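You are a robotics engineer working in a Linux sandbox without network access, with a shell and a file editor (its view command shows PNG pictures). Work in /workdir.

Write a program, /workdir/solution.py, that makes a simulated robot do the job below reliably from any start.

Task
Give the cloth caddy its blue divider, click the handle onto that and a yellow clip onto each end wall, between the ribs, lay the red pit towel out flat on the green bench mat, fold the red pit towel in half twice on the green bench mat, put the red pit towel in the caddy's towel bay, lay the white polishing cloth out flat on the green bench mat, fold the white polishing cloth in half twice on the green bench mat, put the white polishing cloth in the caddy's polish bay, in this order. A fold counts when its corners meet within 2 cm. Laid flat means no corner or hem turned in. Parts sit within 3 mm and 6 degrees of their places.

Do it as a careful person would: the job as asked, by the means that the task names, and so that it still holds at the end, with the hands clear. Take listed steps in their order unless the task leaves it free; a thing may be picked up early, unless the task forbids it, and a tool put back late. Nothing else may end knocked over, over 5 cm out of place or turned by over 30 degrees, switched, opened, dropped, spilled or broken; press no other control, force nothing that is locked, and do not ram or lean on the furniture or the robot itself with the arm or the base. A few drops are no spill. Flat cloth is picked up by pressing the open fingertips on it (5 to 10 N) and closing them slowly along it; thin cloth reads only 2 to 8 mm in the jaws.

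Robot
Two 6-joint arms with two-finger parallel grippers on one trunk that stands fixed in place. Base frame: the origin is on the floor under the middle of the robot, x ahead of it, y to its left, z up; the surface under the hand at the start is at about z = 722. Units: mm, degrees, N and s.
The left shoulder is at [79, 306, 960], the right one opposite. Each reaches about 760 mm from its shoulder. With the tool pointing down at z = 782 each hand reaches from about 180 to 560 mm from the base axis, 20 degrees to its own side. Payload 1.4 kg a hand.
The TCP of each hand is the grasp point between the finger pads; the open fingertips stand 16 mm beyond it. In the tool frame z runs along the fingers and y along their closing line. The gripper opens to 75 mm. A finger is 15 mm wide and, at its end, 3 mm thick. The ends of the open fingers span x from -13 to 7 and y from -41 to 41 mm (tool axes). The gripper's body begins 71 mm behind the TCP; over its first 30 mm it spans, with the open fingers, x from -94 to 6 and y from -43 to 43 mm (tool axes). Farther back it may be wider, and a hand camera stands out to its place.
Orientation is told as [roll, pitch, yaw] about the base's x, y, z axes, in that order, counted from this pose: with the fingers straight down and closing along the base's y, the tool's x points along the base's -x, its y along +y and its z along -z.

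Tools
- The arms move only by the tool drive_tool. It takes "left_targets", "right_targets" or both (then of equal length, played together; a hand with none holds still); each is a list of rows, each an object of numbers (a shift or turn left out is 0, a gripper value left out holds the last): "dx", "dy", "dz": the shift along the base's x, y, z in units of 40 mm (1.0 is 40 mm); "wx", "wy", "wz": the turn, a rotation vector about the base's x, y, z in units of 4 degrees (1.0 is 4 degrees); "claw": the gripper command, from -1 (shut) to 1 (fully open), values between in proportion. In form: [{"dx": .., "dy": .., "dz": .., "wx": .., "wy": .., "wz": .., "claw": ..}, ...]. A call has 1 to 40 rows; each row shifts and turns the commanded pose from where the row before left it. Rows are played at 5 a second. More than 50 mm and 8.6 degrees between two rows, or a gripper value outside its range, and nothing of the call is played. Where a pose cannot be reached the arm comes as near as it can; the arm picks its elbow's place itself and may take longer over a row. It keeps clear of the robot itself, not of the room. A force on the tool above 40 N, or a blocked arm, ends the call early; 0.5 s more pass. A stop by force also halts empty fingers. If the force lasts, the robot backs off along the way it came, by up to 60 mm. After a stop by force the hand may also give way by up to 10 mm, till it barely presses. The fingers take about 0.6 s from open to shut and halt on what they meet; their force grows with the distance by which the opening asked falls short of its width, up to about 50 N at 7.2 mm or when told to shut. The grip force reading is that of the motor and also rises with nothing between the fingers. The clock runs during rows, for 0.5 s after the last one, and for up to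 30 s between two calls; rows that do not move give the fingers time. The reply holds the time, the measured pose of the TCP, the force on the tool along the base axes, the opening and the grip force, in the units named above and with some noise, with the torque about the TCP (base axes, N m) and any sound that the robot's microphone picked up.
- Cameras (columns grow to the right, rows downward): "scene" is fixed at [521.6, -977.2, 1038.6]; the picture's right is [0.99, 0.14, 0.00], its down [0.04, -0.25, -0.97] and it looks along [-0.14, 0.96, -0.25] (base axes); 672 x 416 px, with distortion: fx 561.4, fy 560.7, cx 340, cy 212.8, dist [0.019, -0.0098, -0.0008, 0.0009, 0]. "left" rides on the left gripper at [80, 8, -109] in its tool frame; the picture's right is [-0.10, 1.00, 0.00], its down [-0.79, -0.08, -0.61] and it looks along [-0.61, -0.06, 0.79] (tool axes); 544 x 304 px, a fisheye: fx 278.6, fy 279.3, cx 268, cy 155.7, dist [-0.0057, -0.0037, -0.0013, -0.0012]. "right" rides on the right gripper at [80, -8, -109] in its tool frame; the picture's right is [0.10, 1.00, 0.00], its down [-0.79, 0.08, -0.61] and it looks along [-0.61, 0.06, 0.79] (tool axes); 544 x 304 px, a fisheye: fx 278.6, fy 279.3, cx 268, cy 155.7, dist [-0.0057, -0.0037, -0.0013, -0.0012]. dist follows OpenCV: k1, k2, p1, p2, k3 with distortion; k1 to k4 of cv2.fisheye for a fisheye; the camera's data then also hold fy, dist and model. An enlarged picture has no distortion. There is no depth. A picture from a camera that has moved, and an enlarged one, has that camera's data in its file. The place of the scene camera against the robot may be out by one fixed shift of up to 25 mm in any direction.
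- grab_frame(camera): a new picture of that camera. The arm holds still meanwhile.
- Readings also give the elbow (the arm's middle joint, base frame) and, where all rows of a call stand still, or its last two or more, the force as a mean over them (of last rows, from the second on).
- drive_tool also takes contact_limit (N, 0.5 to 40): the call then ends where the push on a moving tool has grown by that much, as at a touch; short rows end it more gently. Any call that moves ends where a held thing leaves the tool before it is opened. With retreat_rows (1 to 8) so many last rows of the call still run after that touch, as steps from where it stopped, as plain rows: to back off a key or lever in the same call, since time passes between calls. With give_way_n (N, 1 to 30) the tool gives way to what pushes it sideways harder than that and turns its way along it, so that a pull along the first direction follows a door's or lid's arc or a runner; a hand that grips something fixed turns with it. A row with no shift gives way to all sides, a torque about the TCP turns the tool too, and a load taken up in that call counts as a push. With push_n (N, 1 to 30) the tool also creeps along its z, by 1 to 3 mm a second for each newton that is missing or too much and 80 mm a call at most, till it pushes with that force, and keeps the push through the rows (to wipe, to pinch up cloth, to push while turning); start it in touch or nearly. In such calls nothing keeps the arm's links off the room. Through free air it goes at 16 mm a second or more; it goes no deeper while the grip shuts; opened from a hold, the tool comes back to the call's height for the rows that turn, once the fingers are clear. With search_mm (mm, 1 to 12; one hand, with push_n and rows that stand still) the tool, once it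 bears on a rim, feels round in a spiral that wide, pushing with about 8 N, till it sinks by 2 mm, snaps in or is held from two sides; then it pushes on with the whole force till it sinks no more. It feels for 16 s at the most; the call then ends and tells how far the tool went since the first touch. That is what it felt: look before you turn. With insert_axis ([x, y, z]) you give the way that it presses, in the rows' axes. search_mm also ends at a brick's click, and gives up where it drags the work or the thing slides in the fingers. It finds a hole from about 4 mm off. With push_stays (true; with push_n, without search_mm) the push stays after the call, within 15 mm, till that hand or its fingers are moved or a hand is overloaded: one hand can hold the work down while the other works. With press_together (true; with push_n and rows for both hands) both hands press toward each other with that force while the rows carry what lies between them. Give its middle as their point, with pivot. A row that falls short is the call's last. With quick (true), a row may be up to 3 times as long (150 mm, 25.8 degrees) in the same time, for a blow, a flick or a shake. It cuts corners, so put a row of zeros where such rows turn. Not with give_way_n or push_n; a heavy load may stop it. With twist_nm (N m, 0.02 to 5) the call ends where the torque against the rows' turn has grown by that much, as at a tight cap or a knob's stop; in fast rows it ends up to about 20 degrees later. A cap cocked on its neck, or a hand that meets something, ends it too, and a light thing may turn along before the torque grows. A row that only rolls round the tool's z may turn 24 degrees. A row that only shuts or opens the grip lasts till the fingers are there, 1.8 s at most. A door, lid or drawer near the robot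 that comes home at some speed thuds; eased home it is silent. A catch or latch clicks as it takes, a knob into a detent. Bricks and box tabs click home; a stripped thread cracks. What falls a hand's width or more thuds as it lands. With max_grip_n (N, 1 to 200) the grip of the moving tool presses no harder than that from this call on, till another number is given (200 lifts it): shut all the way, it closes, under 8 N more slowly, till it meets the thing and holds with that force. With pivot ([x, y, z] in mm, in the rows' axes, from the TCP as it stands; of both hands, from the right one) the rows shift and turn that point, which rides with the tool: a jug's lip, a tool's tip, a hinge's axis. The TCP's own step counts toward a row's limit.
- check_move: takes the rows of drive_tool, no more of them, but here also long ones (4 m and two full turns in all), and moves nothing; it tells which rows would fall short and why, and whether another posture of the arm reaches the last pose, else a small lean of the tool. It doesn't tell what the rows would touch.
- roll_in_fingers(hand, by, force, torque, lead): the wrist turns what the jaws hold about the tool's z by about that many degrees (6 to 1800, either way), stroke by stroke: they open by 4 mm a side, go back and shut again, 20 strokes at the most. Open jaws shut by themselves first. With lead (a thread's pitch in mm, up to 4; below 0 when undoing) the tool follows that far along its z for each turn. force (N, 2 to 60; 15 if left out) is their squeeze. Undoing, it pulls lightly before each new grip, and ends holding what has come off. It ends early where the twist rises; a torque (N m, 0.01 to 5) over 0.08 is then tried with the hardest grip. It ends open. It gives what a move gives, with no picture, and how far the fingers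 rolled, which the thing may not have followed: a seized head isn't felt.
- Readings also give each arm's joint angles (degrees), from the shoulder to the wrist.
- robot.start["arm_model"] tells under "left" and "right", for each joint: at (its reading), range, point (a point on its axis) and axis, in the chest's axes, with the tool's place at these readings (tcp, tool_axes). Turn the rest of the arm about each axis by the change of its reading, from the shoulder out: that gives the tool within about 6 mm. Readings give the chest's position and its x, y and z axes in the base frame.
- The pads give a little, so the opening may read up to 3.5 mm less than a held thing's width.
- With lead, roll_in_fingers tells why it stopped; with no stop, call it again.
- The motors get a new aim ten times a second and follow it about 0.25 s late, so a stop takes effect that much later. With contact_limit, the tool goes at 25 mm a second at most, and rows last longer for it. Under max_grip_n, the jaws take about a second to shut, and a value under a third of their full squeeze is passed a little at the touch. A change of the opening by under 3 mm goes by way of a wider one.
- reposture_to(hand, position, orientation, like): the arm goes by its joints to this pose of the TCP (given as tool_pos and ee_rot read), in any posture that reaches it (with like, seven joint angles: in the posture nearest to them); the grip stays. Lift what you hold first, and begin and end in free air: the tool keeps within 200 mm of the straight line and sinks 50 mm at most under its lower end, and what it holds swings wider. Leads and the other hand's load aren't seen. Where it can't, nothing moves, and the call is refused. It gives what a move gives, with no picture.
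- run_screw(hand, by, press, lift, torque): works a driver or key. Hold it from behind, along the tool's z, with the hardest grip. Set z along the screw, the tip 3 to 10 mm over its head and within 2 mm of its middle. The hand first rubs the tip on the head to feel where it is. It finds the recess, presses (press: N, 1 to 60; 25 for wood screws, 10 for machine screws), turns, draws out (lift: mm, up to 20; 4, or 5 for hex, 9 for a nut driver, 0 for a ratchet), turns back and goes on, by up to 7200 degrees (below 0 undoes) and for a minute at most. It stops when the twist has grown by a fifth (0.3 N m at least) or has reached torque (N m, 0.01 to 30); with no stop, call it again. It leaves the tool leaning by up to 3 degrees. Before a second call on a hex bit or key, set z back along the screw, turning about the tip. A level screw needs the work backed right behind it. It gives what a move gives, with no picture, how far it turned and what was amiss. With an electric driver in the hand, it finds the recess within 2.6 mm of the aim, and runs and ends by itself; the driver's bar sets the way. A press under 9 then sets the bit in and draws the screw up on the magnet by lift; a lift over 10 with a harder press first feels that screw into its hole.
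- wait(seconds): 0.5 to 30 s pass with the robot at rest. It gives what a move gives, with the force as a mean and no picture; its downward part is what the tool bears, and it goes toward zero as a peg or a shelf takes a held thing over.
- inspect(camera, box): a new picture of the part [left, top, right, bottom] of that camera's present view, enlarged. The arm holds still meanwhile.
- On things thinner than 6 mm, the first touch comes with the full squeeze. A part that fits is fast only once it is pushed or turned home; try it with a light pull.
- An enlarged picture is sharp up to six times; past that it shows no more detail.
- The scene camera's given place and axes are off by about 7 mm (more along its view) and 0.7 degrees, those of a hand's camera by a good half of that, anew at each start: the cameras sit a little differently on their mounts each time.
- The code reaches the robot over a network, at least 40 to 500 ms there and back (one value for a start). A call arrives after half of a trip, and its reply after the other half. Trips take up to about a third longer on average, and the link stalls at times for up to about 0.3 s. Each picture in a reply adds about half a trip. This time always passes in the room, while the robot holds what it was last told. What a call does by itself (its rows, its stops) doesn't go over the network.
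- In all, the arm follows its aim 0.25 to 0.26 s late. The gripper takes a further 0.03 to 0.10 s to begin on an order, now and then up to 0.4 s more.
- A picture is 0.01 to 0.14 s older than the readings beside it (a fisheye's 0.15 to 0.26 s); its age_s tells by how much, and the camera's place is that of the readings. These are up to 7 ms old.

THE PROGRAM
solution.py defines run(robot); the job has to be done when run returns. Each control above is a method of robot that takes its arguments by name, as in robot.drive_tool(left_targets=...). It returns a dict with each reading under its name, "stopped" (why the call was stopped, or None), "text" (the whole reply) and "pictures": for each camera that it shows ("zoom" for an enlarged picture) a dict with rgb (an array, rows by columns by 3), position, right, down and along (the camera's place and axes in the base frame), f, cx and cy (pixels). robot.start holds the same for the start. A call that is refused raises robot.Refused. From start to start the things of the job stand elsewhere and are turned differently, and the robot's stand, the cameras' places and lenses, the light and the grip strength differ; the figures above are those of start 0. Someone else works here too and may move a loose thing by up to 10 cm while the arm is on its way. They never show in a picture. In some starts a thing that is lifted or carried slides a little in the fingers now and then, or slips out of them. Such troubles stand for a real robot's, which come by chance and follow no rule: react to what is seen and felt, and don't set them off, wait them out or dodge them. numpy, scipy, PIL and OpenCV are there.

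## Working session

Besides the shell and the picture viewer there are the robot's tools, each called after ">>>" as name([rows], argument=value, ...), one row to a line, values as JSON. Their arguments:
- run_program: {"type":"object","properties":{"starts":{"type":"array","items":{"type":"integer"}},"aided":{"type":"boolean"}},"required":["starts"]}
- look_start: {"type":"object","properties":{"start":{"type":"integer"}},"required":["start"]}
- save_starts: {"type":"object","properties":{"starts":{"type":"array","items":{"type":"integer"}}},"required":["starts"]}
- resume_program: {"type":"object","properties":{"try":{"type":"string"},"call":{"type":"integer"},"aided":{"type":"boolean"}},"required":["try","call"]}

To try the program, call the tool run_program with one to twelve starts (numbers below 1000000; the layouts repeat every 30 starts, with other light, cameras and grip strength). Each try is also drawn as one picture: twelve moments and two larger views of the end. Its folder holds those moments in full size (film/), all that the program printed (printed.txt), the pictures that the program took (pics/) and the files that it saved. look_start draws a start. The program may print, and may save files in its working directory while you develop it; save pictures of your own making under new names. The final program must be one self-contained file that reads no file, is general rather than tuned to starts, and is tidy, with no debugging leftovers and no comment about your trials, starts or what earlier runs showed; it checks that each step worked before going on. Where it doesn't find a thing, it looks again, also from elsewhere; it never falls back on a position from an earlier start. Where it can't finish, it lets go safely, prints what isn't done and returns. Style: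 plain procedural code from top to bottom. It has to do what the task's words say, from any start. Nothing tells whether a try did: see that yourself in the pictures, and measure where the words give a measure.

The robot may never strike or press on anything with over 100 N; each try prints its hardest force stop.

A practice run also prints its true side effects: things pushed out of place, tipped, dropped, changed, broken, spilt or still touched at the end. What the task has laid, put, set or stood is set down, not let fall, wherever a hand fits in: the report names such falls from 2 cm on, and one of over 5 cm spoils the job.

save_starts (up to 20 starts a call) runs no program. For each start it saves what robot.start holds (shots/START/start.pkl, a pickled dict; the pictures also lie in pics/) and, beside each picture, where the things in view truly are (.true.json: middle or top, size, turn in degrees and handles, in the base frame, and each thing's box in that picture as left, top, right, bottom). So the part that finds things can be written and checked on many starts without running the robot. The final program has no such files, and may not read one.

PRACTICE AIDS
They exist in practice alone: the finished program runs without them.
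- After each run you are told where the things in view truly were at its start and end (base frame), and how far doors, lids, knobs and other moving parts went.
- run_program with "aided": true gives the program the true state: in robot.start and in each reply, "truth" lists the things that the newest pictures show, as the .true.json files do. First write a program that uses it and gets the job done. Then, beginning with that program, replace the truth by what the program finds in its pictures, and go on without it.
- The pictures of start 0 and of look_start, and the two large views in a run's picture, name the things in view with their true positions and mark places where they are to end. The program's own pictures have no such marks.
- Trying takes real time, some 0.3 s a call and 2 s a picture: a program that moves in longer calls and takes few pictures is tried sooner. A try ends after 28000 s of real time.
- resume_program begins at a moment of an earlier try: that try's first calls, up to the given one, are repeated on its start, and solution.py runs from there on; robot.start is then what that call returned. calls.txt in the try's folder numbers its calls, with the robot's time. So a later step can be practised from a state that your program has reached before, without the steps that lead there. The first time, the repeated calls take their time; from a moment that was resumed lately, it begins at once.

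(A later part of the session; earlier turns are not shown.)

```bash
cd /workdir; sed -n 341,670p src/d_cloth.py; cat src/dbg.py
```

```text
    note_held('placed', pinches)
    if V['release'] == 'plain':
        carry_cloth({hand: (at_height(place(goal(hand), TIP) - V['back'] * way, level + 4), goal(hand)[1]) for hand in hands}, 7)
        shift_hands(hands, 8 * way, 4, claw=gap)
        return drop_cloth(hands, gap)
    carry_cloth({hand: (at_height(place(goal(hand), TIP) - V['back'] * way, level), goal(hand)[1]) for hand in hands}, 7, push=-2 * UP)
    outward = {pinch['hand']: goal(pinch['hand'])[1][:, 1] * pinch['side'] * FLAT for pinch in pinches}
    carry_cloth({hand: (place(goal(hand), TIP) + (out - 2 * min(0, out @ way) * way) * gap / 2, goal(hand)[1]) for hand, out in outward.items()}, 4, claw=gap)
    shift_hands(hands, (stroke + V['back']) * way, 8)
    shift_hands(hands, 5 * UP, push=np.zeros(3))
    drop_cloth(hands, gap)


# ---------------------------------------------------------------- laying cloth out flat

def pinch_point(shape, target, across, margin):
    """The point nearest to a target at which both open fingertips stand on the cloth, or None."""
    points = ground(at_height(target, MAT_TOP), 57, CELL).reshape(-1, 3)
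    points = points[np.minimum(depth_at(shape, points + across), depth_at(shape, points - across)) >= margin]
    return points[length(points - target).argmin()] if len(points) else None


def tip_pinches(hand, shape, tip):
    """The ways for a hand to pinch up a tip of the cloth."""
    found = []
    for angle in range(-75, 91, 15):
        across = yaw(angle) @ tip['inward'] * V['span'] / 2
        point = pinch_point(shape, tip['point'], across, V['margin'])
        for pinch in [] if point is None else touches(hand, point + across, point - across):
            found.append(dict(pinch, tip=tip['point'], inward=tip['inward'], shift=min(1, 1.4 * np.cos(np.radians(angle))),
                              cost=pinch['cost'] + length(point - tip['point']) / 15))
    return found


def cheapest(cloth, pinches):
    if not pinches:
        raise RuntimeError(f"the {cloth['name']} lies out of reach")
    return min(pinches, key=lambda pinch: pinch['cost'])


def pull_in(cloth, shape):
    """Draws the cloth's nearest corner onto the mat, where the left hand reaches it."""
    pinch = cheapest(cloth, [dict(pinch, cost=pinch['cost'] - 5 * tip['likeness'] - pinch['shift'] + length(tip['point'] - on_mat(0, 400)) / 25)
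                             for tip in cloth_tips(shape) for pinch in tip_pinches('right', shape, tip)])
    target = on_mat(np.clip(local(frame('mat'), pinch['inner'])[0] / 2 - 65, -80, 50), 20, 14)
    way = unit((target - pinch['inner']) * FLAT)
    rotation = yaw(np.clip(wrap(bearing(way) - bearing(-pinch['inward'])), -60, 60)) @ upright(pinch['pose'][1])
    if pinch_up([pinch]):
        shift_hands(['right'], 25 * UP + 25 * way)
        carry_cloth({'right': (target - 30 * way + 15 * UP, rotation)}, 30)
        carry_cloth({'right': (target, rotation)}, 16)
        if carried(['right']):
            smooth_out([pinch], way, MAT_TOP + 3, 5)


def drag_out(cloth, shape):
    """Lifts the cloth by one tip with the right hand and trails it out across the mat. A corner hangs lowest and lands first."""
    pinch = cheapest(cloth, [dict(pinch, cost=pinch['cost'] - 4 * tip['likeness'] - pinch['shift'] - length(tip['point'] - shape['middle']) / 25)
                             for tip in cloth_tips(shape) for pinch in tip_pinches('right', shape, tip)])
    if not pinch_up([pinch]):
        return
    way = frame('mat')[1] @ yaw(-38)[:, 0]
    rotation = yaw(wrap(bearing(way) - bearing(pinch['inward']), 180)) @ upright(pinch['pose'][1])
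    carry_cloth({'right': (at_height((pinch['tip'] + shape['middle']) / 2, MAT_TOP + 290), upright(pinch['pose'][1]))})
    if lay({'right': (work_spot() + 175 * way + 18 * UP, rotation)}, way, 1.41 * cloth['side'] - 50, 10):
        drop_cloth(['right'], 36, 22 * way)


def hem_merit(cloth, shape, tips_seen, first, second):
    """How likely two tips are to be the ends of one hem, and how clean and long that is."""
    count, apart = len(shape['outline']), length(first['point'] - second['point'])
    arc, share = wrap(second['index'] - first['index'], count), apart / cloth['side']
    between = sum(tip['likeness'] for tip in tips_seen if 0 < wrap(tip['index'] - first['index'], count) / arc < 1)
    corners = first['likeness'] * second['likeness'] + 0.25 * max(first['likeness'], second['likeness'])
    return corners * np.interp(share, [0.3, 0.9, 0.99, 1.05, 1.2, 1.5], [0.25, 0.75, 1, 1, 0.1, 0.05]) / (between + min(abs(arc) / apart, 2))


def choose_corners(cloth, shape):
    """The pinches on the two tips that are likeliest to be the ends of one hem, or None."""
    tips_seen = cloth_tips(shape)
    note_tips(cloth, tips_seen)
    pairs = [(hem_merit(cloth, shape, tips_seen, left, right), left, right) for left in tips_seen for right in tips_seen
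             if length(left['point'] - right['point']) > 95 and abs(wrap(bearing(left['point'] - right['point']) - 110)) < 100]
    best, ways = (0.02, None), {}
    for merit, left, right in sorted(pairs, key=lambda pair: -pair[0]):
        if merit <= best[0]:
            break
        line, options = unit(left['point'] - right['point']), []
        for hand, tip in zip(SIDE, (left, right)):
            if (hand, tip['index']) not in ways:
                ways[hand, tip['index']] = tip_pinches(hand, shape, tip)
            options.append([])
            for pinch in ways[hand, tip['index']]:
                spin = wrap(bearing(-pinch['pose'][1][:, 0]) + 90 - bearing(line) - outward(hand, work_spot() + 115 * SIDE[hand] * NORTH))
                options[-1].append(dict(pinch, cost=pinch['cost'] + 4 * (pinch['pose'][1][:, 1] @ line) ** 2 + max(0, abs(spin) - 102) / 15))
        cost, pinches = best_pair(*options)
        merit *= np.exp(-max(0, cost - 4) / 14) if pinches else 0
        if merit > best[0]:
            best = merit, pinches
            note('pair', merit, cost, left['id'], right['id'])
    return best[1]


def stretch(middle, rotations, width, widest):
    """Draws the hands apart until the cloth between them is taut. Gives their distance then."""
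    across = frame('mat')[1][:, 1]
    for _ in range(9):
        width = min(width + 26, widest)
        carry_cloth({hand: (middle + SIDE[hand] * across * width / 2, rotations[hand]) for hand in SIDE}, 9)
        play()
        apart = length(tips('left') - tips('right'))
        if apart < width - 11 or width == widest:
            break
    return apart


def spread(cloth, shape, pinches):
    """Lifts the cloth by two tips, stretches it between the hands and lays it on the mat, the same side up. Gives the way it was laid."""
    left, right = (pinch['tip'] for pinch in pinches)
    ahead, across = frame('mat')[1][:, 0], frame('mat')[1][:, 1]
    swing = yaw(bearing(across) - bearing(left - right))
    away = swing @ (pinches[0]['inward'] + pinches[1]['inward']) @ ahead < -0.2
    way = ahead if away else -ahead
    if not pinch_up(pinches):
        return way
    rotations = {pinch['hand']: swing @ pinch['pose'][1] for pinch in pinches}
    width, slack = length(tips('left') - tips('right')), cloth['side'] - length(left - right)
    if shape['open'] > 0.7 and slack < 12:
        width += min(slack, 4)
    else:
        width, middle = max(120, width - 8), work_spot() - 30 * way + 280 * UP
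        shift_hands(SIDE, np.clip(shape['middle'] - (left + right) / 2, -50, 50) * FLAT + 130 * UP)
        carry_cloth({hand: (middle + SIDE[hand] * across * width / 2, rotations[hand]) for hand in SIDE})
        width = stretch(middle, rotations, width, cloth['side'] + 30) - 2
    inset = np.mean([abs(swing @ (pinch['inner'] - pinch['tip']) @ ahead) for pinch in pinches])
    note('spread', width, inset, 'away', away, round(bearing(left - right)))
    if width < cloth['side'] + 6:
        middle = on_mat(np.clip((455 if away else 378) - frame('mat')[0][0], -28, 28), 5, 14)
        ends = {hand: (middle + way * (cloth['side'] / 2 - inset - 10) + SIDE[hand] * across * width / 2, rotations[hand]) for hand in SIDE}
        if lay(ends, way, cloth['side'] - inset, 65):
            smooth_out(pinches, way, MAT_TOP + 3, V['stroke'])
    else:
        ends = {hand: (work_spot() + yaw(15) @ (SIDE[hand] * across * width / 2 - 60 * ahead) + 22 * UP, yaw(15) @ rotations[hand]) for hand in SIDE}
        if lay(ends, -yaw(15) @ ahead, 0.8 * cloth['side'], 30):
            drop_cloth(list(SIDE), 36, -12 * ahead)
    return way


def slide(cloth, shape, way):
    """Draws the open cloth along the mat with the shut fingertips on its leading corners, which pulls ridges and tucks out."""
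    corners, _ = four_sides(shape)
    leading = outermost(shape, corners)[[0, 3] if way[0] > 0 else [1, 2]]
    points = [pinch_point(shape, corner, np.zeros(3), 20) for corner in leading]
    if any(point is None for point in points):
        return
    _, pair = best_pair(*([touch for angle in range(0, 180, 30) for touch in touches(hand, point - 2 * yaw(angle)[0], point + 2 * yaw(angle)[0])]
                          for hand, point in zip(SIDE, points)))
    if not pair or not approach(pair):
        return
    middle = on_mat(np.clip((470 if way[0] > 0 else 380) - frame('mat')[0][0], -22, 22), 5)
    middle += way * max(0, 35 - (middle - corners.mean(0)) @ way)
    swing = yaw(bearing(frame('mat')[1][:, 1]) - bearing(leading[0] - leading[1]))
    shift_hands(SIDE, -10 * UP, 5, push=-3 * UP)
    carry_cloth({hand: (middle + way * cloth['side'] / 2 + swing @ ((point - leading.mean(0)) * FLAT * 1.03), goal(hand)[1])
                 for hand, point in zip(SIDE, points)}, 10)
    shift_hands(SIDE, 8 * UP, push=np.zeros(3))
    shift_hands(SIDE, 40 * UP, 25)
    play()


def unevenness(cloth, shape):
    """How far the outline is from that of the flat cloth: up to 1 with no corner or hem turned in."""
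    corners, stray = four_sides(shape)
    points = outermost(shape, corners)
    sharpness = [max([bend for bend, point in zip(bends(shape['outline'], 12), shape['outline']) if length(point - corner) < 6]) for corner in points]
    note('uneven', sides_of(points), length(points[:2] - points[2:]), np.array(sharpness))
    return max((1 - shape['open']) / 0.05, stray / 11, (cloth['side'] - sides_of(points).min()) / 13, (90 - min(sharpness)) / 28)


def on_the_mat(shape):
    return (np.abs(local(frame('mat'), shape['outline'])[:, :2]) < MAT[:2] / 2 + 5).all()


def lay_flat(cloth, near):
    """Works on the cloth until it lies open and flat on the mat. Gives its map."""
    way, slides, stalled, before = -frame('mat')[1][:, 0], 0, 0, 0
    for attempt in range(V['tries']):
        shape = see_cloth(cloth, near)
        uneven, near = unevenness(cloth, shape) if shape['open'] > 0.84 else np.inf, work_spot()
        if uneven < 1 and on_the_mat(shape):
            return shape
        note_attempt(attempt, shape)
        if slides < (uneven < 4) + (uneven < 2) + (uneven < 1):
            way, slides = -way, slides + 1
            note('slide', way)
            slide(cloth, shape, way)
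            continue
        stalled = stalled + 1 if shape['open'] < min(before + 0.06, 0.62) else 0
        slides, before = 0, shape['open']
        pinches = stalled < 2 and choose_corners(cloth, shape)
        if pinches:
            way = spread(cloth, shape, pinches)
        elif length(shape['middle'] - work_spot()) > 210:
            pull_in(cloth, shape)
            near, before = (2 * near + shape['middle']) / 3, 0
        else:
            drag_out(cloth, shape)
            before = 0
    raise RuntimeError(f"the {cloth['name']} would not lie flat")


# ---------------------------------------------------------------- folding and stowing

def top_pinches(hand, point, jaws, span, slack, inward):
    """The ways to pinch up a ridge at a point, with the jaws closing about along a line. A leaning hand reaches in farther."""
    found = []
    for off in range(-slack, slack + 1, 10):
        half = yaw(off) @ jaws * span / 2
        for touch in touches(hand, point - half, point + half):
            shift = 8 * touch['pose'][1][:, 2] * FLAT
            found.append(dict(touch, pose=shifted(touch['pose'], shift), balls=touch['balls'] + shift + 1.2 * half,
                              cost=touch['cost'] + (off / 12) ** 2, inward=inward, shift=0))
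    return found


def fold(cloth, shape, layers, ahead, middle, way):
    """Pinches up both ends of the middle line, lifts it till the halves hang together, and lays them down about a middle point.

    Ahead: the direction across the fold now. Way: the direction in which the fold is to lead on the way down."""
    corners, _ = four_sides(shape, ahead)
    corners = outermost(shape, corners) if layers == 1 else corners
    ends = np.array([corners[0] + corners[1], corners[2] + corners[3]]) / 2
    line = unit(ends[0] - ends[1])
    ahead, thickness = np.cross(line, UP), layers * cloth['layer']
    swing = yaw(wrap(bearing(way) - bearing(ahead), 180))
    options = []
    for hand, end in zip(SIDE, ends):
        end = end - 0.4 * thickness * way @ swing  # the half that ends up below takes the longer way round
        inward, edge = -SIDE[hand] * line, shape['outline'][np.abs((shape['outline'] - end) @ ahead) < 18]
        edge = edge[(edge - shape['middle']) @ inward < 0]
        point = at_height(end + inward * (np.median((edge - end) @ inward) + 8 + 3 * layers), MAT_TOP + thickness)
        options.append(top_pinches(hand, point, ahead, 34 + (layers - 1) * V['span2'], 20, inward))
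    _, pinches = best_pair(*options)
    if not pinches or not pinch_up(pinches, True):
        return
    half, drop = length(tips('left') - tips('right')) / 2 + 1, cloth['side'] / 2 - pinches[0]['gap'] / 2
    lead = middle + way * (drop - cloth['side'] / 4) + (8 + 2 * thickness) * UP
    shift_hands(SIDE, (drop - 10) * UP, 22)
    if lay({pinch['hand']: (lead + SIDE[pinch['hand']] * half * swing @ line, swing @ pinch['pose'][1]) for pinch in pinches}, way, drop + 5, 60):
        note_held('placed', pinches)
        drop_cloth(list(SIDE), 22 + 2 * thickness, 15 * way)


def fold_over(cloth, shape, way):
    """Pinches up the middle of a strip's end and carries it over to the other end."""
    corners, _ = four_sides(shape, way)
    start, target = (corners[1] + corners[2]) / 2, (corners[0] + corners[3]) / 2
    way = unit(target - start)
    start, target = start + 12 * np.cross(way, UP), target + 12 * np.cross(way, UP)
    pinch = dict(cheapest(cloth, touches('right', start + 30 * way + 7 * UP, start - 7 * way)), inward=way, shift=1)
    if not pinch_up([pinch]):
        return
    start, end = tips('right') - 14 * UP, target - 30 * way + 38 * UP
    for angle in np.radians([30, 60, 90, 120, 150, 180]):
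        share = (1 - np.cos(angle)) / 2
        carry_cloth({'right': (start + share * (end - start) + 0.37 * length(end - start) * np.sin(angle) * UP,
                               turn(np.cross(UP, way) * 50 * share) @ upright(pinch['pose'][1]))}, 20)
    if carried(['right']):
        note_held('placed', [pinch])
        drop_cloth(['right'], away=22 * way)


def stow_holds(cloth, corners, loose):
    """The ways to hold the folded cloth: each is a list of pinches."""
    middle, index, top = corners.mean(0), np.argmax(corners @ loose), 4 * cloth['layer'] * UP
    span = V['span4']
    if V['stow'] == 'two':
        for left, right in ((index, index - 1), (index - 1, index), (index, index - 3), (index - 3, index)):
            line, out = unit(corners[left] - corners[right]), unit(corners[left] + corners[right] - 2 * middle)
            lefts, rights = (top_pinches(hand, corners[at] - 14 * SIDE[hand] * line - (span / 2 + 14) * out + top, out, span, 10, -out)
                             for hand, at in zip(SIDE, (left, right)))
            for side in (1, -1):
                _, pinches = best_pair(lefts, [pinch for pinch in rights if pinch['side'] == side])
                if pinches:
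                    yield pinches
        return
    corner = corners[index - 2 * (V['stow'] == 'closed')]
    out = unit(corner - middle)
    point = middle + 5 * out if V['stow'] == 'centre' else corner - (span / 2 + 22) * out
    for hand in SIDE:
        for side in (1, -1):
            found = [pinch for pinch in top_pinches(hand, point + top, out, span, 0, -out) if pinch['side'] == side]
            if found:
                yield [cheapest(cloth, found)]


def stow(cloth, shape, loose):
    """Pinches up the folded cloth where its own corners lie, and lays it into its bay."""
    corners, _ = four_sides(shape)
    middle, bay, options = corners.mean(0), place(frame('caddy'), [BAY[cloth['bay']], 0, FLOOR + 14 + 3 * cloth['layer']]), []
    for pinches in stow_holds(cloth, corners, loose):
        way = -pinches[0]['inward']
        for quarter in (0, 90, -90, 180):
            swing = yaw(quarter + wrap(bearing(frame('caddy')[1][:, 0]) - bearing(corners[0] - corners[1]), 90))
            ends = {pinch['hand']: (bay + swing @ ((place(pinch['pose'], TIP) - middle) * FLAT), swing @ pinch['pose'][1]) for pinch in pinches}
            poses, cost = roomy(ends, pinches[0]['gap'])
            cost += sum(length(turn_vector(ends[hand][1].T @ poses[hand][1]) * [2, 0.5, 2]) for hand in ends) / 3
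            options.append((cost + abs(quarter) / 20 + 2 * sum(pinch['cost'] for pinch in pinches), pinches, ends, way, swing @ way))
    cost, pinches, ends, way, onward = min(options, key=lambda option: option[0])
    drop, half = ((pinches[0]['inner'] - corners) @ way).max(), pinches[0]['gap'] / 2 + 4
    note('stow', cost, list(ends), onward, drop)
    if not pinch_up([dict(pinch, force=V['force4']) for pinch in pinches]):
        return
    hands, top = list(ends), TABLE + drop + 110
    shift_hands(hands, 0.8 * drop * UP - 0.3 * drop * way, 20)
    shift_hands(hands, (top - place(goal(hands[0]), TIP)[2]) * UP)
    carry_cloth({hand: (at_height(point - onward * (half + drop - 35), top), rotation) for hand, (point, rotation) in ends.items()}, 28)
    if not carried(hands):
        return
    note_cloth(cloth, 'over bay')
    for back, height, step in ((drop - 35, drop + 35, 20), (drop - 2, drop + 10, 14), (drop - 40, drop - 22, 14), (0, 0, 14)):
        carry_cloth({hand: (at_height(point - onward * (half + back), max(FLOOR + height, point[2])), rotation) for hand, (point, rotation) in ends.items()}, step)
    play()
    smooth_out(pinches, onward, FLOOR + 3 + 2 * cloth['layer'], 0)
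import pickle, time, os, threading, traceback, sys
cv2.setNumThreads(1)
np.set_printoptions(suppress=True,linewidth=200,precision=1,floatmode='fixed')
LOG=[];VIEWS=[];TRUTH={};T0=time.time()
START=int(os.getcwd().split('start')[-1].split('_')[0])
def log(*a):
    with open('log.txt','a') as f: print(len(LOG),*[round(x,2) if isinstance(x,float) else {k:round(float(y),2) for k,y in x.items()} if isinstance(x,dict) else x for x in a],file=f)
class Spy:
    def __init__(s,robot): s.r=robot;s.start=robot.start;s.Refused=robot.Refused;s.note(robot.start)
    def note(s,r):
        for n in {t['name'] for t in r.get('truth',[])}: TRUTH[n]=[t for t in r['truth'] if t['name']==n]
    def __getattr__(s,name):
        def f(**k):
            t=time.time();r=getattr(s.r,name)(**k);s.note(r)
            d={a:b for a,b in r.items() if a!='pictures'}
            who='>'.join(x.name for x in traceback.extract_stack()[:-1] if x.name in globals() and x.name not in('run','main','play','look'))
            LOG.append((name,k,d,dict(S['command']),who,time.time()-t,{h:goal(h) for h in SIDE},S['calibration'].copy()))
            if 'left_tool_pos' in r:
                x=[l for l in r['text'].split('\n') if l and not l.startswith(('left_','right_','chest','time','left joints','right joints','stops so'))]
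                if x and not all('mean' in l for l in x): log('TEXT',who,x)
            return r
        return f
def note(*a): log(*a)
NAMES={'clip':'yellow label clip','handle':'carrying handle','divider':'blue divider'}
def true_part(name,near):
    c=TRUTH['cloth caddy'][0];C=(np.array(c['centre'])*FLAT,yaw(c['yaw']+90))
    t=min(TRUTH[NAMES[name]],key=lambda t:length(local(C,t['centre'])-near))
    return local(C,t['centre']),t['yaw']-c['yaw']-90,t.get('tilt')
def note_part(views,name,pose,share):
    for v in views: v.setdefault('parts',[]).append((name,pose))
    q=compose(invert(frame('caddy')),pose);x=[q[0]]
    if NAMES[name] in TRUTH: p,a,t=true_part(name,q[0]);x=['err',q[0]-p,wrap(bearing(q[1][:,0])-a,180),'tilt',t,np.degrees(np.arccos(min(1,q[1][2,2])))]
    log('fit',name,share,*x)
def note_truth(what,name,seat,felt):
    x=[]
    if NAMES[name] in TRUTH: p,a,t=true_part(name,seat[0]);x=['true',p-seat[0],wrap(a-90,180),t]
    log(what,name,'felt',felt,*x)
def note_carries(cs):
    for c in cs: log('carry',c['hand'],c['name'],'cost',c['cost'],'w',c['width'],'tilt',np.degrees(np.arcsin(-c['grip'][1][2,0])),place(c['grip'],TIP),c['target'][0])
_look=look
def look(hand,box=AHEAD):
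    v=_look(hand,box);v['call']=len(LOG);v['who']=LOG[-1][4];v['gap']=opening(hand);v['tools']={h:tool(h) for h in SIDE}
    flush();VIEWS.append(v);return v
def flush():
    for i,v in enumerate(VIEWS):
        if 'rgb' in v and i<len(VIEWS)-2: VIEWS[i]={a:b for a,b in v.items() if a not in('rgb','hidden')}
    if VIEWS: VIEWS[-1].setdefault('cal',S['calibration'].copy())
def dump():
    flush();pickle.dump((LOG,[{a:b for a,b in v.items() if a not in('rgb','hidden')} for v in VIEWS],{k:v for k,v in S.items() if k not in('robot','reply')}),open('log.pkl','wb'))
def run(robot):
    def dog(): log('WATCHDOG'); dump(); os._exit(3)
    t=threading.Timer(LIMIT,dog); t.daemon=True; t.start()
    try: main(Spy(robot))
    except Exception: log('EXC',traceback.format_exc()[-700:])
    finally: log('END sim',S['reply']['time_s'],'real',time.time()-T0,'cpu',time.process_time()); dump(); t.cancel()
def offset(): return frame('caddy')[0]-np.array(TRUTH['cloth caddy'][0]['centre'])*FLAT
def own(cloth): return np.array(TRUTH[cloth['name']][0]['own_corners'])+offset()
def note_cloth(cloth,what):
    S['robot'].grab_frame(camera='scene');log_cloth(cloth,what)
def log_cloth(cloth,what):
    t=TRUTH[cloth['name']][0];c=own(cloth)
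    log(what,'open',t['lies_open'],'top',t['top_z'],'own',(c-on_mat(0,0)).round().astype(int).tolist(),'d',[int(length((c[i]-c[j])*FLAT)) for i,j in((0,1),(1,2),(2,3),(3,0),(0,2),(1,3))])
def note_shape(cloth,shape):
    S['cloth']=cloth;c,s=four_sides(shape);shape['view']['cloth']=dict(cloth,own=own(cloth),outline=shape['outline'],truth=TRUTH[cloth['name']][0]);shape['view']['pinches']=S['pinched']=[]
    log('SHAPE',shape['open'],shape['whole'],'stray',float(s),sides_of(c));log_cloth(cloth,'  true')
RNG=np.random.default_rng(START)
def rel(p): return (np.array(p)-on_mat(0,0)).round().astype(int).tolist()
def note_pressed(*a): pass
def note_scene(): S['robot'].grab_frame(camera='scene')
def note_pinch(what,ps):
    if what=='shut': S['pinched']+=[(p['inner'],p['outer']) for p in ps]
    for p in ps:
        h=p['hand'];o=unit((p['outer']-p['inner'])*FLAT);d=tips(h)-p['inner']
        if what=='shut': log(what,h,'open',opening(h),'tilt',round(np.degrees(np.arccos(min(1,-p['pose'][1][2,2])))),'dir',round(bearing(o)),'off',np.array([d@o,np.cross(o,d)[2],tips(h)[2]-724]),'Fz',S['reply'][h+'_wrist_force'][2],S['reply'][h+'_grasp_force'])
    if what!='shut': log(what,[opening(p['hand']) for p in ps],rel(own(S['cloth'])))
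def note_held(what,ps,*a): log(what,[(rel(tips(p['hand'])),opening(p['hand'])) for p in ps],'own',rel(own(S['cloth'])),*a)
def note_tips(cloth,ts):
    c=own(cloth)
    for t in ts:
        d=length((c-t['point'])*FLAT);t['id']=int(d.argmin()) if d.min()<24 else -1
    log('tips',[(t['id'],round(float(t['likeness']),1)) for t in ts])
def note_pair(a,b):
    return V.get('oracle',0)*((a['id']>=0)+(b['id']>=0)+2*(min(a['id'],b['id'])>=0 and (a['id']-b['id'])%2)-1)
def note_style(p,line):
    o=unit(p['outer']-p['inner']);w={'along':line,'across':np.cross(line,UP),'diag':p['inward'],'trans':np.cross(p['inward'],UP)}[V['style']]
    return 5*(1-(o@w)**2)
def note_attempt(n,shape):
    if 'draw' in V: V['draw'](n,shape)
```

```bash
cd /workdir; cat cl.sh; for s in 33 36 55 84; do echo "== $s"; grep -E "=====|SHAPE|  true|--- op|spread|slide|FLAT|would not|EXC|stow|TEXT|over bay|Error" runs/012_start$s/log.txt | sed -E 's/own \[\[.*\]\] d/d/; s/; the commanded pose.*//' | cut -c1-110 | awk '/SHAPE/{printf "%s |", $0; next} {print}' | sed -E 's/ +/ /g; s/True //' ; done
```

```text
#!/bin/bash
# compact cloth log
grep -v "locate\|fingertips\| lifted \|hardest press" runs/$1/log.txt | sed -e 's/ hand out of reach, approached as far as the arm can: row [0-9]* (/ OOR /g; s/the arm would meet the //g; s/lay_flat>//; s/, /,/g' | cut -c1-${2:-150}
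== 33
28 SHAPE 0.24 stray 22.48 [126.4 126.3 129.5 139.5] |28 true open 0.27 top 783.0 d [64, 166, 105, 150, 192, 163]
28 --- op 0 44.3 36 7 iron 0 0
37 SHAPE 0.59 stray 14.13 [164.7 257.4 171.1 212.1] |37 true open 0.58 top 765.0 d [174, 176, 134, 238, 211, 289]
37 --- op 1 66.3 36 7 iron 10 0
42 spread 191.47 42.02 away False 67
46 SHAPE 0.7 stray 41.31 [136.5 258.4 237.2 241.2] |46 true open 0.72 top 759.0 d [245, 226, 151, 226, 299, 296]
46 --- op 2 97.4 38 11 plain 0 0.0
50 spread 204.57 45.81 away 107
54 SHAPE 0.87 stray 8.47 [225.9 257.3 233.7 236.3] |54 true open 0.87 top 749.0 d [228, 227, 227, 255, 330, 332]
54 --- op 3 124.7 38 6 iron 10 0.8
54 slide [-1.0 -0.0 -0.0]
60 SHAPE 0.93 stray 7.5 [242.1 257.8 237.3 249.8] |60 true open 0.93 top 745.0 d [240, 236, 243, 254, 346, 341]
60 --- op 4 139.6 38 11 iron 0 0.8
63 spread 235.59 46.01 away False 92
69 SHAPE 0.94 stray 15.5 [242.3 254.4 239.3 256.6] |69 true open 0.95 top 748.0 d [253, 253, 256, 245, 359, 352]
69 --- op 5 168.2 38 6 plain 10 0.0
69 slide [ 1.0 -0.0 0.0]
73 SHAPE 0.97 stray 6.97 [247.7 258.4 250.9 249.7] |73 true open 0.98 top 738.0 d [256, 245, 256, 255, 362, 353]
73 --- op 6 182.7 30 6 iron 0 0.0
76 TEXT do>lay_flat>spread>pinch_up ['stopped in row 3 (right hand): the held thing left the tool
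79 spread 244.51 33.75 away False 87
83 SHAPE 0.91 stray 17.3 [241.3 254.5 223.6 257.4] |83 true open 0.92 top 748.0 d [208, 256, 257, 251, 334, 352]
83 --- op 7 215.4 30 11 iron 0 0.8
83 slide [1.0 0.0 0.0]
85 the white polishing cloth would not lie flat
87 SHAPE 0.92 stray 9.87 [256.0 259.1 217.6 250.1] |87 true open 0.92 top 748.0 d [233, 245, 255, 253, 346, 350]
87 ===== fold 229.5 {'stow': 'two', 'span4': 40}
106 TEXT do>fold>pinch_up ['stopped in row 3 (right hand): the held thing left the tool
110 TEXT do>fold>pinch_up ['stopped in row 7 (right hand): the held thing left the tool
116 SHAPE 0.52 stray 10.15 [125.4 259.6 134.1 268.5] |116 true open 0.53 top 737.0 d [28, 253, 15, 257, 242, 268]
116 ===== fold2 275.6
133 SHAPE 0.28 stray 18.95 [137.5 126.1 131.4 161.8] |133 true open 0.29 top 747.0 d [28, 46, 18, 12, 22, 40]
134 ===== stow 308.2 two
134 stow 13.86 ['left', 'right'] [ 1.0 -0.1 0.0] 93.76
136 TEXT do>stow>pinch_up ['stopped in row 7 (right hand): the held thing left the tool
140 over bay open 0.18 top 929.0 d [7, 163, 150, 19, 155, 21]
146 stowed open 0.2 top 790.0 d [16, 151, 134, 32, 142, 48]
148 SHAPE 0.52 stray 13.47 [191.5 125.3 220.7 226.9] |148 true open 0.52 top 772.0 d [90, 203, 163, 190, 202, 254]
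148 --- op 0 347.7 36 7 iron 0 0
155 SHAPE 0.71 stray 16.15 [262.1 275.0 126.7 260.5] |155 true open 0.73 top 756.0 d [136, 255, 248, 221, 246, 339]
155 --- op 1 368.6 30 11 iron 0 0
162 spread 289.87 31.91 away 163
168 SHAPE 0.41 stray 27.95 [246.4 188.8 110.7 163.4] |168 true open 0.4 top 770.0 d [178, 192, 206, 169, 106, 43]
168 --- op 2 401.3 36 7 iron 10 0
176 SHAPE 0.35 stray 36.71 [206.8 126.4 159.9 149.1] |176 true open 0.34 top 768.0 d [146, 163, 133, 138, 90, 41]
176 --- op 3 428.7 36 7 plain 10 0
179 TEXT do>lay_flat>spread>pinch_up ['stopped in row 4 (right hand): the held thing left the tool
185 SHAPE 0.35 stray 36.87 [198.1 162.9 188.1 114.8] |185 true open 0.34 top 768.0 d [151, 167, 129, 138, 88, 50]
185 --- op 4 457.4 36 7 iron 10 0
193 spread 196.03 24.31 away -158
197 SHAPE 0.76 stray 15.28 [268.2 166.4 247.4 228.2] |197 true open 0.76 top 754.0 d [104, 254, 220, 249, 347, 218]
197 --- op 5 502.8 30 6 iron 10 0
199 TEXT do>lay_flat>spread>pinch_up ["left hand out of reach, approached as far as the arm can: row 4 (row 4:
200 TEXT do>lay_flat>spread>pinch_up ["left hand out of reach, approached as far as the arm can: row 1 (row 1:
201 spread 226.92 24.46 away False -178
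202 TEXT do>lay_flat>spread>lay>carried ['stopped in row 27 (left hand): the held thing left the tool
207 SHAPE 0.42 stray 27.28 [157.2 173.3 127.5 325.7] |207 true open 0.44 top 772.0 d [75, 249, 121, 158, 186, 233]
207 --- op 6 533.2 36 7 plain 0 0
216 spread 272.94 36.45 away 68
220 SHAPE 0.54 stray 17.91 [210.5 281.7 72.7 235.9] |220 true open 0.55 top 752.0 d [198, 249, 114, 225, 112, 321]
220 --- op 7 568.4 36 7 iron 0 0
221 TEXT do>lay_flat>spread>pinch_up>approach ["left hand out of reach, approached as far as the arm can: row 
222 the red pit towel would not lie flat
224 SHAPE 0.54 stray 18.32 [211.3 280.9 71.9 236.2] |224 true open 0.55 top 752.0 d [198, 249, 114, 225, 112, 321]
== 36
30 SHAPE 0.26 stray inf [180.6 158.2 180.6 158.2] |30 true open 0.24 top 781.0 d [56, 121, 95, 170, 167, 153]
30 --- op 0 46.4 36 7 iron 0 0
37 SHAPE 0.54 stray 18.23 [173.3 215.7 195.8 169.9] |37 true open 0.53 top 764.0 d [198, 144, 147, 213, 171, 288]
37 --- op 1 66.8 36 7 iron 0 0
45 spread 209.06 41.51 away False 64
49 SHAPE 0.75 stray 11.1 [193.5 239.0 257.6 205.1] |49 true open 0.74 top 756.0 d [255, 163, 175, 232, 252, 313]
49 --- op 2 105.8 30 11 iron 0 0.8
51 TEXT do>lay_flat>spread>pinch_up ["left hand out of reach, approached as far as the arm can: row 4 (row 4: 
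52 TEXT do>lay_flat>spread>pinch_up ["left hand out of reach, approached as far as the arm can: row 1 (row 1: 
55 TEXT do>lay_flat>spread>pinch_up ['stopped in row 12 (left hand): the arm was blocked
57 spread 215.61 33.43 away False -170
59 TEXT do>lay_flat>spread>smooth_out>drop_cloth ['stopped in row 4 (right hand): the force on the tool passed
61 SHAPE 0.89 stray 18.69 [225.8 252.6 240.6 252.9] |61 true open 0.89 top 748.0 d [217, 221, 252, 241, 333, 324]
61 --- op 3 141.3 38 6 iron 10 0.0
61 slide [1.0 0.0 0.0]
65 SHAPE 0.99 stray 7.6 [255.6 258.2 257.3 252.0] |65 true open 0.98 top 736.0 d [246, 253, 249, 252, 355, 352]
65 --- op 4 155.9 30 11 plain 0 0.0
74 SHAPE 0.97 stray 7.8 [239.1 256.1 261.7 254.5] |74 true open 0.96 top 738.0 d [249, 254, 251, 237, 349, 352]
74 --- op 5 181.1 30 11 plain 0 0.0
74 slide [1.0 0.0 0.0]
78 SHAPE 0.99 stray 4.17 [245.0 257.3 262.7 257.7] |78 true open 1.0 top 734.0 d [253, 256, 256, 254, 361, 359]
78 --- op 6 196.1 30 11 iron 10 0.0
87 SHAPE 0.96 stray 6.79 [233.6 256.0 263.3 257.4] |87 true open 0.96 top 738.0 d [251, 255, 255, 235, 350, 355]
87 --- op 7 220.8 30 6 plain 0 0.0
87 slide [1.0 0.0 0.0]
87 the white polishing cloth would not lie flat
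89 SHAPE 0.96 stray 6.72 [233.3 256.0 263.2 257.5] |89 true open 0.96 top 738.0 d [251, 255, 255, 235, 350, 355]
89 ===== fold 222.2 {'stow': 'corner', 'span4': 46}
108 TEXT do>fold>pinch_up ['stopped in row 4 (right hand): the held thing left the tool
115 TEXT do>fold>pinch_up ['stopped in row 9 (left hand): the held thing left the tool
121 SHAPE 0.5 stray 8.51 [131.5 259.4 120.0 266.8] |121 true open 0.51 top 746.0 d [254, 13, 255, 12, 266, 242]
121 ===== fold2 279.2
136 TEXT do>fold>pinch_up ['stopped in row 9 (right hand): the held thing left the tool
142 SHAPE 0.34 stray 22.89 [184.8 126.2 116.9 211.1] |142 true open 0.33 top 759.0 d [29, 61, 42, 119, 88, 97]
143 ===== stow 314.2 corner
143 stow 17.13 ['right'] [ 0.1 -1.0 0.0] 108.73
148 over bay open 0.4 top 943.0 d [219, 172, 124, 150, 266, 175]
154 stowed open 0.28 top 768.0 d [113, 160, 101, 124, 224, 94]
158 SHAPE 0.43 stray 11.94 [177.0 227.2 127.4 161.4] |158 true open 0.38 top 776.0 d [117, 203, 140, 96, 143, 212]
158 --- op 0 347.5 36 7 plain 0 0
165 SHAPE 0.91 stray 22.98 [263.1 237.5 238.7 260.3] |165 true open 0.93 top 746.0 d [203, 256, 248, 208, 269, 364]
165 --- op 1 365.1 38 6 plain 10 2
168 spread 252.65 41.48 away 164
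172 SHAPE 0.95 stray 7.2 [238.0 255.4 260.1 255.2] |172 true open 0.95 top 748.0 d [259, 246, 255, 221, 356, 337]
172 --- op 2 391.8 38 11 iron 10 0
172 slide [-1.0 -0.0 -0.0]
176 SHAPE 0.98 stray 6.68 [253.6 254.4 256.7 256.7] |176 true open 0.99 top 733.0 d [255, 254, 259, 256, 366, 357]
176 FLAT
176 ===== fold 406.8 {'stow': 'centre', 'span4': 74, 'fold2': 'over'}
200 SHAPE 0.5 stray 12.38 [122.0 259.3 128.2 271.2] |200 true open 0.52 top 740.0 d [259, 22, 258, 13, 271, 246]
200 ===== fold2 458.6
207 SHAPE 0.27 stray 11.14 [128.7 130.5 136.0 139.6] |207 true open 0.27 top 779.0 d [24, 30, 27, 20, 8, 4]
208 ===== stow 476.5 centre
208 stow 2.0 ['left'] [0.7 0.7 0.0] 60.09
210 TEXT do>stow>pinch_up ['stopped in row 7 (left hand): the held thing left the tool
214 over bay open 0.19 top 902.0 d [103, 19, 31, 81, 111, 32]
220 stowed open 0.24 top 792.0 d [121, 75, 32, 64, 89, 97]
== 55
30 SHAPE 0.25 stray 34.84 [161.3 51.2 200.9 170.5] |30 true open 0.25 top 779.0 d [62, 170, 76, 172, 182, 187]
30 --- op 0 50.8 36 7 iron 10 0
37 SHAPE 0.54 stray 12.27 [187.5 230.7 152.4 191.0] |37 true open 0.54 top 769.0 d [155, 142, 173, 225, 178, 293]
37 --- op 1 72.7 36 7 iron 10 0
42 spread 192.74 39.83 away 126
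46 SHAPE 0.75 stray 12.07 [250.6 260.2 194.1 199.1] |46 true open 0.74 top 751.0 d [255, 158, 159, 238, 223, 311]
46 --- op 2 104.2 30 6 iron 0 0.0
49 TEXT do>lay_flat>spread>pinch_up ['stopped in row 4 (right hand): the held thing left the tool
52 spread 230.54 32.54 away False 103
56 SHAPE 0.96 stray 15.33 [253.8 253.8 239.6 254.6] |56 true open 0.96 top 743.0 d [246, 255, 255, 254, 355, 359]
56 --- op 3 137.1 30 6 iron 10 0.8
56 slide [1.0 0.0 0.0]
58 SHAPE 0.96 stray 14.37 [253.6 253.9 240.8 255.0] |58 true open 0.96 top 743.0 d [246, 255, 255, 254, 355, 359]
58 --- op 4 138.7 30 11 iron 0 0.8
64 spread 214.76 34.09 away 86
68 SHAPE 0.94 stray 9.84 [261.0 257.5 228.7 251.9] |68 true open 0.93 top 749.0 d [258, 210, 246, 245, 332, 346]
68 --- op 5 174.8 30 6 iron 0 0.0
68 slide [-1.0 -0.0 -0.0]
72 SHAPE 0.98 stray 9.78 [261.8 259.3 239.3 257.4] |72 true open 0.97 top 744.0 d [258, 228, 248, 249, 339, 355]
72 --- op 6 188.8 30 6 iron 0 0.8
78 spread 234.17 32.94 away False 92
82 SHAPE 0.95 stray 16.22 [244.1 250.0 237.0 260.5] |82 true open 0.94 top 743.0 d [246, 251, 252, 250, 361, 345]
82 --- op 7 221.0 30 6 iron 10 0.0
82 slide [1.0 0.0 0.0]
82 the white polishing cloth would not lie flat
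84 SHAPE 0.95 stray 16.3 [243.7 250.2 237.1 260.4] |84 true open 0.94 top 743.0 d [246, 251, 252, 250, 361, 345]
84 ===== fold 222.6 {'stow': 'closed', 'span4': 40}
96 TEXT do>fold>pinch_up ['stopped in row 4 (right hand): the held thing left the tool
104 SHAPE 0.51 stray 3.94 [132.1 254.7 127.7 259.4] |104 true open 0.52 top 742.0 d [257, 17, 251, 27, 259, 251]
104 ===== fold2 270.3
117 SHAPE 0.27 stray 9.71 [134.1 128.2 133.8 141.1] |117 true open 0.28 top 750.0 d [8, 18, 1, 25, 25, 17]
118 ===== stow 310.5 closed
118 stow 4.76 ['right'] [-0.7 0.7 0.0] 121.57
120 TEXT do>stow>pinch_up ['stopped in row 6 (right hand): the held thing left the tool
124 over bay open 0.13 top 965.0 d [42, 3, 61, 17, 45, 58]
130 stowed open 0.22 top 773.0 d [34, 2, 46, 29, 35, 47]
134 SHAPE 0.51 stray 15.55 [183.3 143.0 217.7 209.9] |134 true open 0.47 top 768.0 d [90, 204, 132, 188, 198, 247]
134 --- op 0 345.9 36 7 plain 10 0
141 SHAPE 0.71 stray 16.55 [260.5 278.9 122.8 259.8] |141 true open 0.72 top 753.0 d [123, 255, 244, 249, 271, 336]
141 --- op 1 367.3 38 11 iron 0 0
148 SHAPE 0.48 stray inf [336.6 158.6 336.6 158.6] |148 true open 0.47 top 752.0 d [129, 151, 215, 236, 24, 324]
148 --- op 2 391.1 36 7 iron 10 0
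153 spread 191.23 40.83 away 135
157 SHAPE 0.49 stray inf [210.7 383.2 202.3 73.4] |157 true open 0.5 top 750.0 d [218, 234, 211, 246, 36, 341]
157 --- op 3 423.2 36 7 iron 0 0
166 spread 202.88 25.81 away 89
170 SHAPE 0.96 stray 7.22 [258.9 254.1 250.9 247.1] |170 true open 0.96 top 734.0 d [251, 257, 249, 243, 349, 357]
170 --- op 4 468.5 30 11 plain 10 0
170 slide [-1.0 -0.0 -0.0]
174 SHAPE 0.99 stray 2.83 [259.0 258.1 257.0 254.2] |174 true open 1.0 top 735.0 d [256, 256, 256, 252, 356, 364]
174 FLAT
174 ===== fold 482.2 {'stow': 'corner', 'span4': 60, 'fold2': 'over'}
200 SHAPE 0.49 stray 10.92 [136.4 247.8 119.4 260.6] |200 true open 0.51 top 743.0 d [24, 257, 6, 255, 256, 256]
200 ===== fold2 533.3
207 SHAPE 0.28 stray 5.67 [138.2 125.7 138.3 145.2] |207 true open 0.28 top 756.0 d [20, 10, 19, 16, 17, 12]
208 ===== stow 551.2 corner
208 stow 2.4 ['left'] [0.7 0.7 0.0] 107.71
213 over bay open 0.19 top 951.0 d [108, 97, 16, 15, 18, 93]
219 stowed open 0.27 top 769.0 d [50, 31, 23, 19, 42, 40]
== 84
30 SHAPE 0.26 stray 18.25 [151.7 177.6 62.9 152.2] |30 true open 0.27 top 773.0 d [55, 159, 129, 143, 186, 160]
30 --- op 0 49.8 36 7 iron 10 0
40 SHAPE 0.56 stray 21.37 [223.9 145.0 193.6 226.1] |40 true open 0.57 top 765.0 d [146, 162, 222, 194, 212, 290]
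40 --- op 1 78.2 36 7 plain 10 0
45 spread 225.04 26.67 away False 132
49 SHAPE 0.66 stray 10.07 [218.8 260.0 153.7 216.6] |49 true open 0.66 top 751.0 d [213, 84, 233, 205, 213, 297]
49 --- op 2 107.3 36 7 iron 10 0
54 spread 239.19 37.58 away False 89
58 SHAPE 0.72 stray 11.34 [217.4 255.5 158.2 256.5] |58 true open 0.74 top 748.0 d [254, 106, 244, 208, 248, 325]
58 --- op 3 138.7 38 11 iron 0 0.0
61 spread 226.16 46.44 away 74
67 SHAPE 0.89 stray 5.92 [244.9 253.9 218.1 253.8] |67 true open 0.88 top 737.0 d [250, 187, 251, 211, 320, 319]
67 --- op 4 170.4 38 6 iron 10 0.0
67 slide [-1.0 -0.0 -0.0]
71 SHAPE 0.85 stray 5.03 [244.3 257.1 192.7 257.3] |71 true open 0.89 top 749.0 d [253, 213, 253, 236, 336, 339]
71 --- op 5 183.9 38 6 plain 10 0.0
74 spread 228.78 39.93 away 89
78 SHAPE 0.85 stray 10.42 [218.9 259.7 219.2 250.0] |78 true open 0.86 top 746.0 d [249, 199, 257, 207, 322, 325]
78 --- op 6 210.7 30 6 iron 10 0.0
78 slide [-1.0 -0.0 -0.0]
82 SHAPE 0.85 stray 4.79 [234.5 257.8 201.6 256.8] |82 true open 0.93 top 746.0 d [253, 220, 255, 229, 335, 343]
82 --- op 7 224.8 30 6 plain 0 0.8
85 TEXT do>lay_flat>spread>pinch_up ['stopped in row 4 (left hand): the held thing left the tool
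88 spread 233.2 33.6 away 92
90 the white polishing cloth would not lie flat
92 SHAPE 0.89 stray 2.91 [235.2 258.3 222.7 253.0] |92 true open 0.88 top 747.0 d [252, 199, 257, 216, 330, 326]
92 ===== fold 258.5 {'stow': 'two', 'span4': 46}
99 TEXT do>fold>pinch_up ['stopped in row 3 (left hand): the held thing left the tool
116 TEXT do>fold>pinch_up ['stopped in row 7 (left hand): the held thing left the tool
122 SHAPE 0.53 stray 6.39 [141.2 256.0 131.7 258.7] |122 true open 0.55 top 738.0 d [257, 41, 258, 23, 267, 252]
122 ===== fold2 310.3
139 TEXT do>fold>pinch_up ['stopped in row 9 (right hand): the held thing left the tool
147 SHAPE 0.35 stray 13.07 [169.9 143.3 111.8 223.0] |147 true open 0.37 top 762.0 d [17, 139, 37, 193, 156, 176]
148 ===== stow 357.3 two
148 EXC cent call last):
 stow(cloth,shape,loose);plan_together({h:pivoted(raised(goal(h),40*(goal(h)[0][2]<850)),arm_base(h),9*SIDE
 File "solution.py", line 1960, in stow
ValueError: min() iterable argument is empty
```

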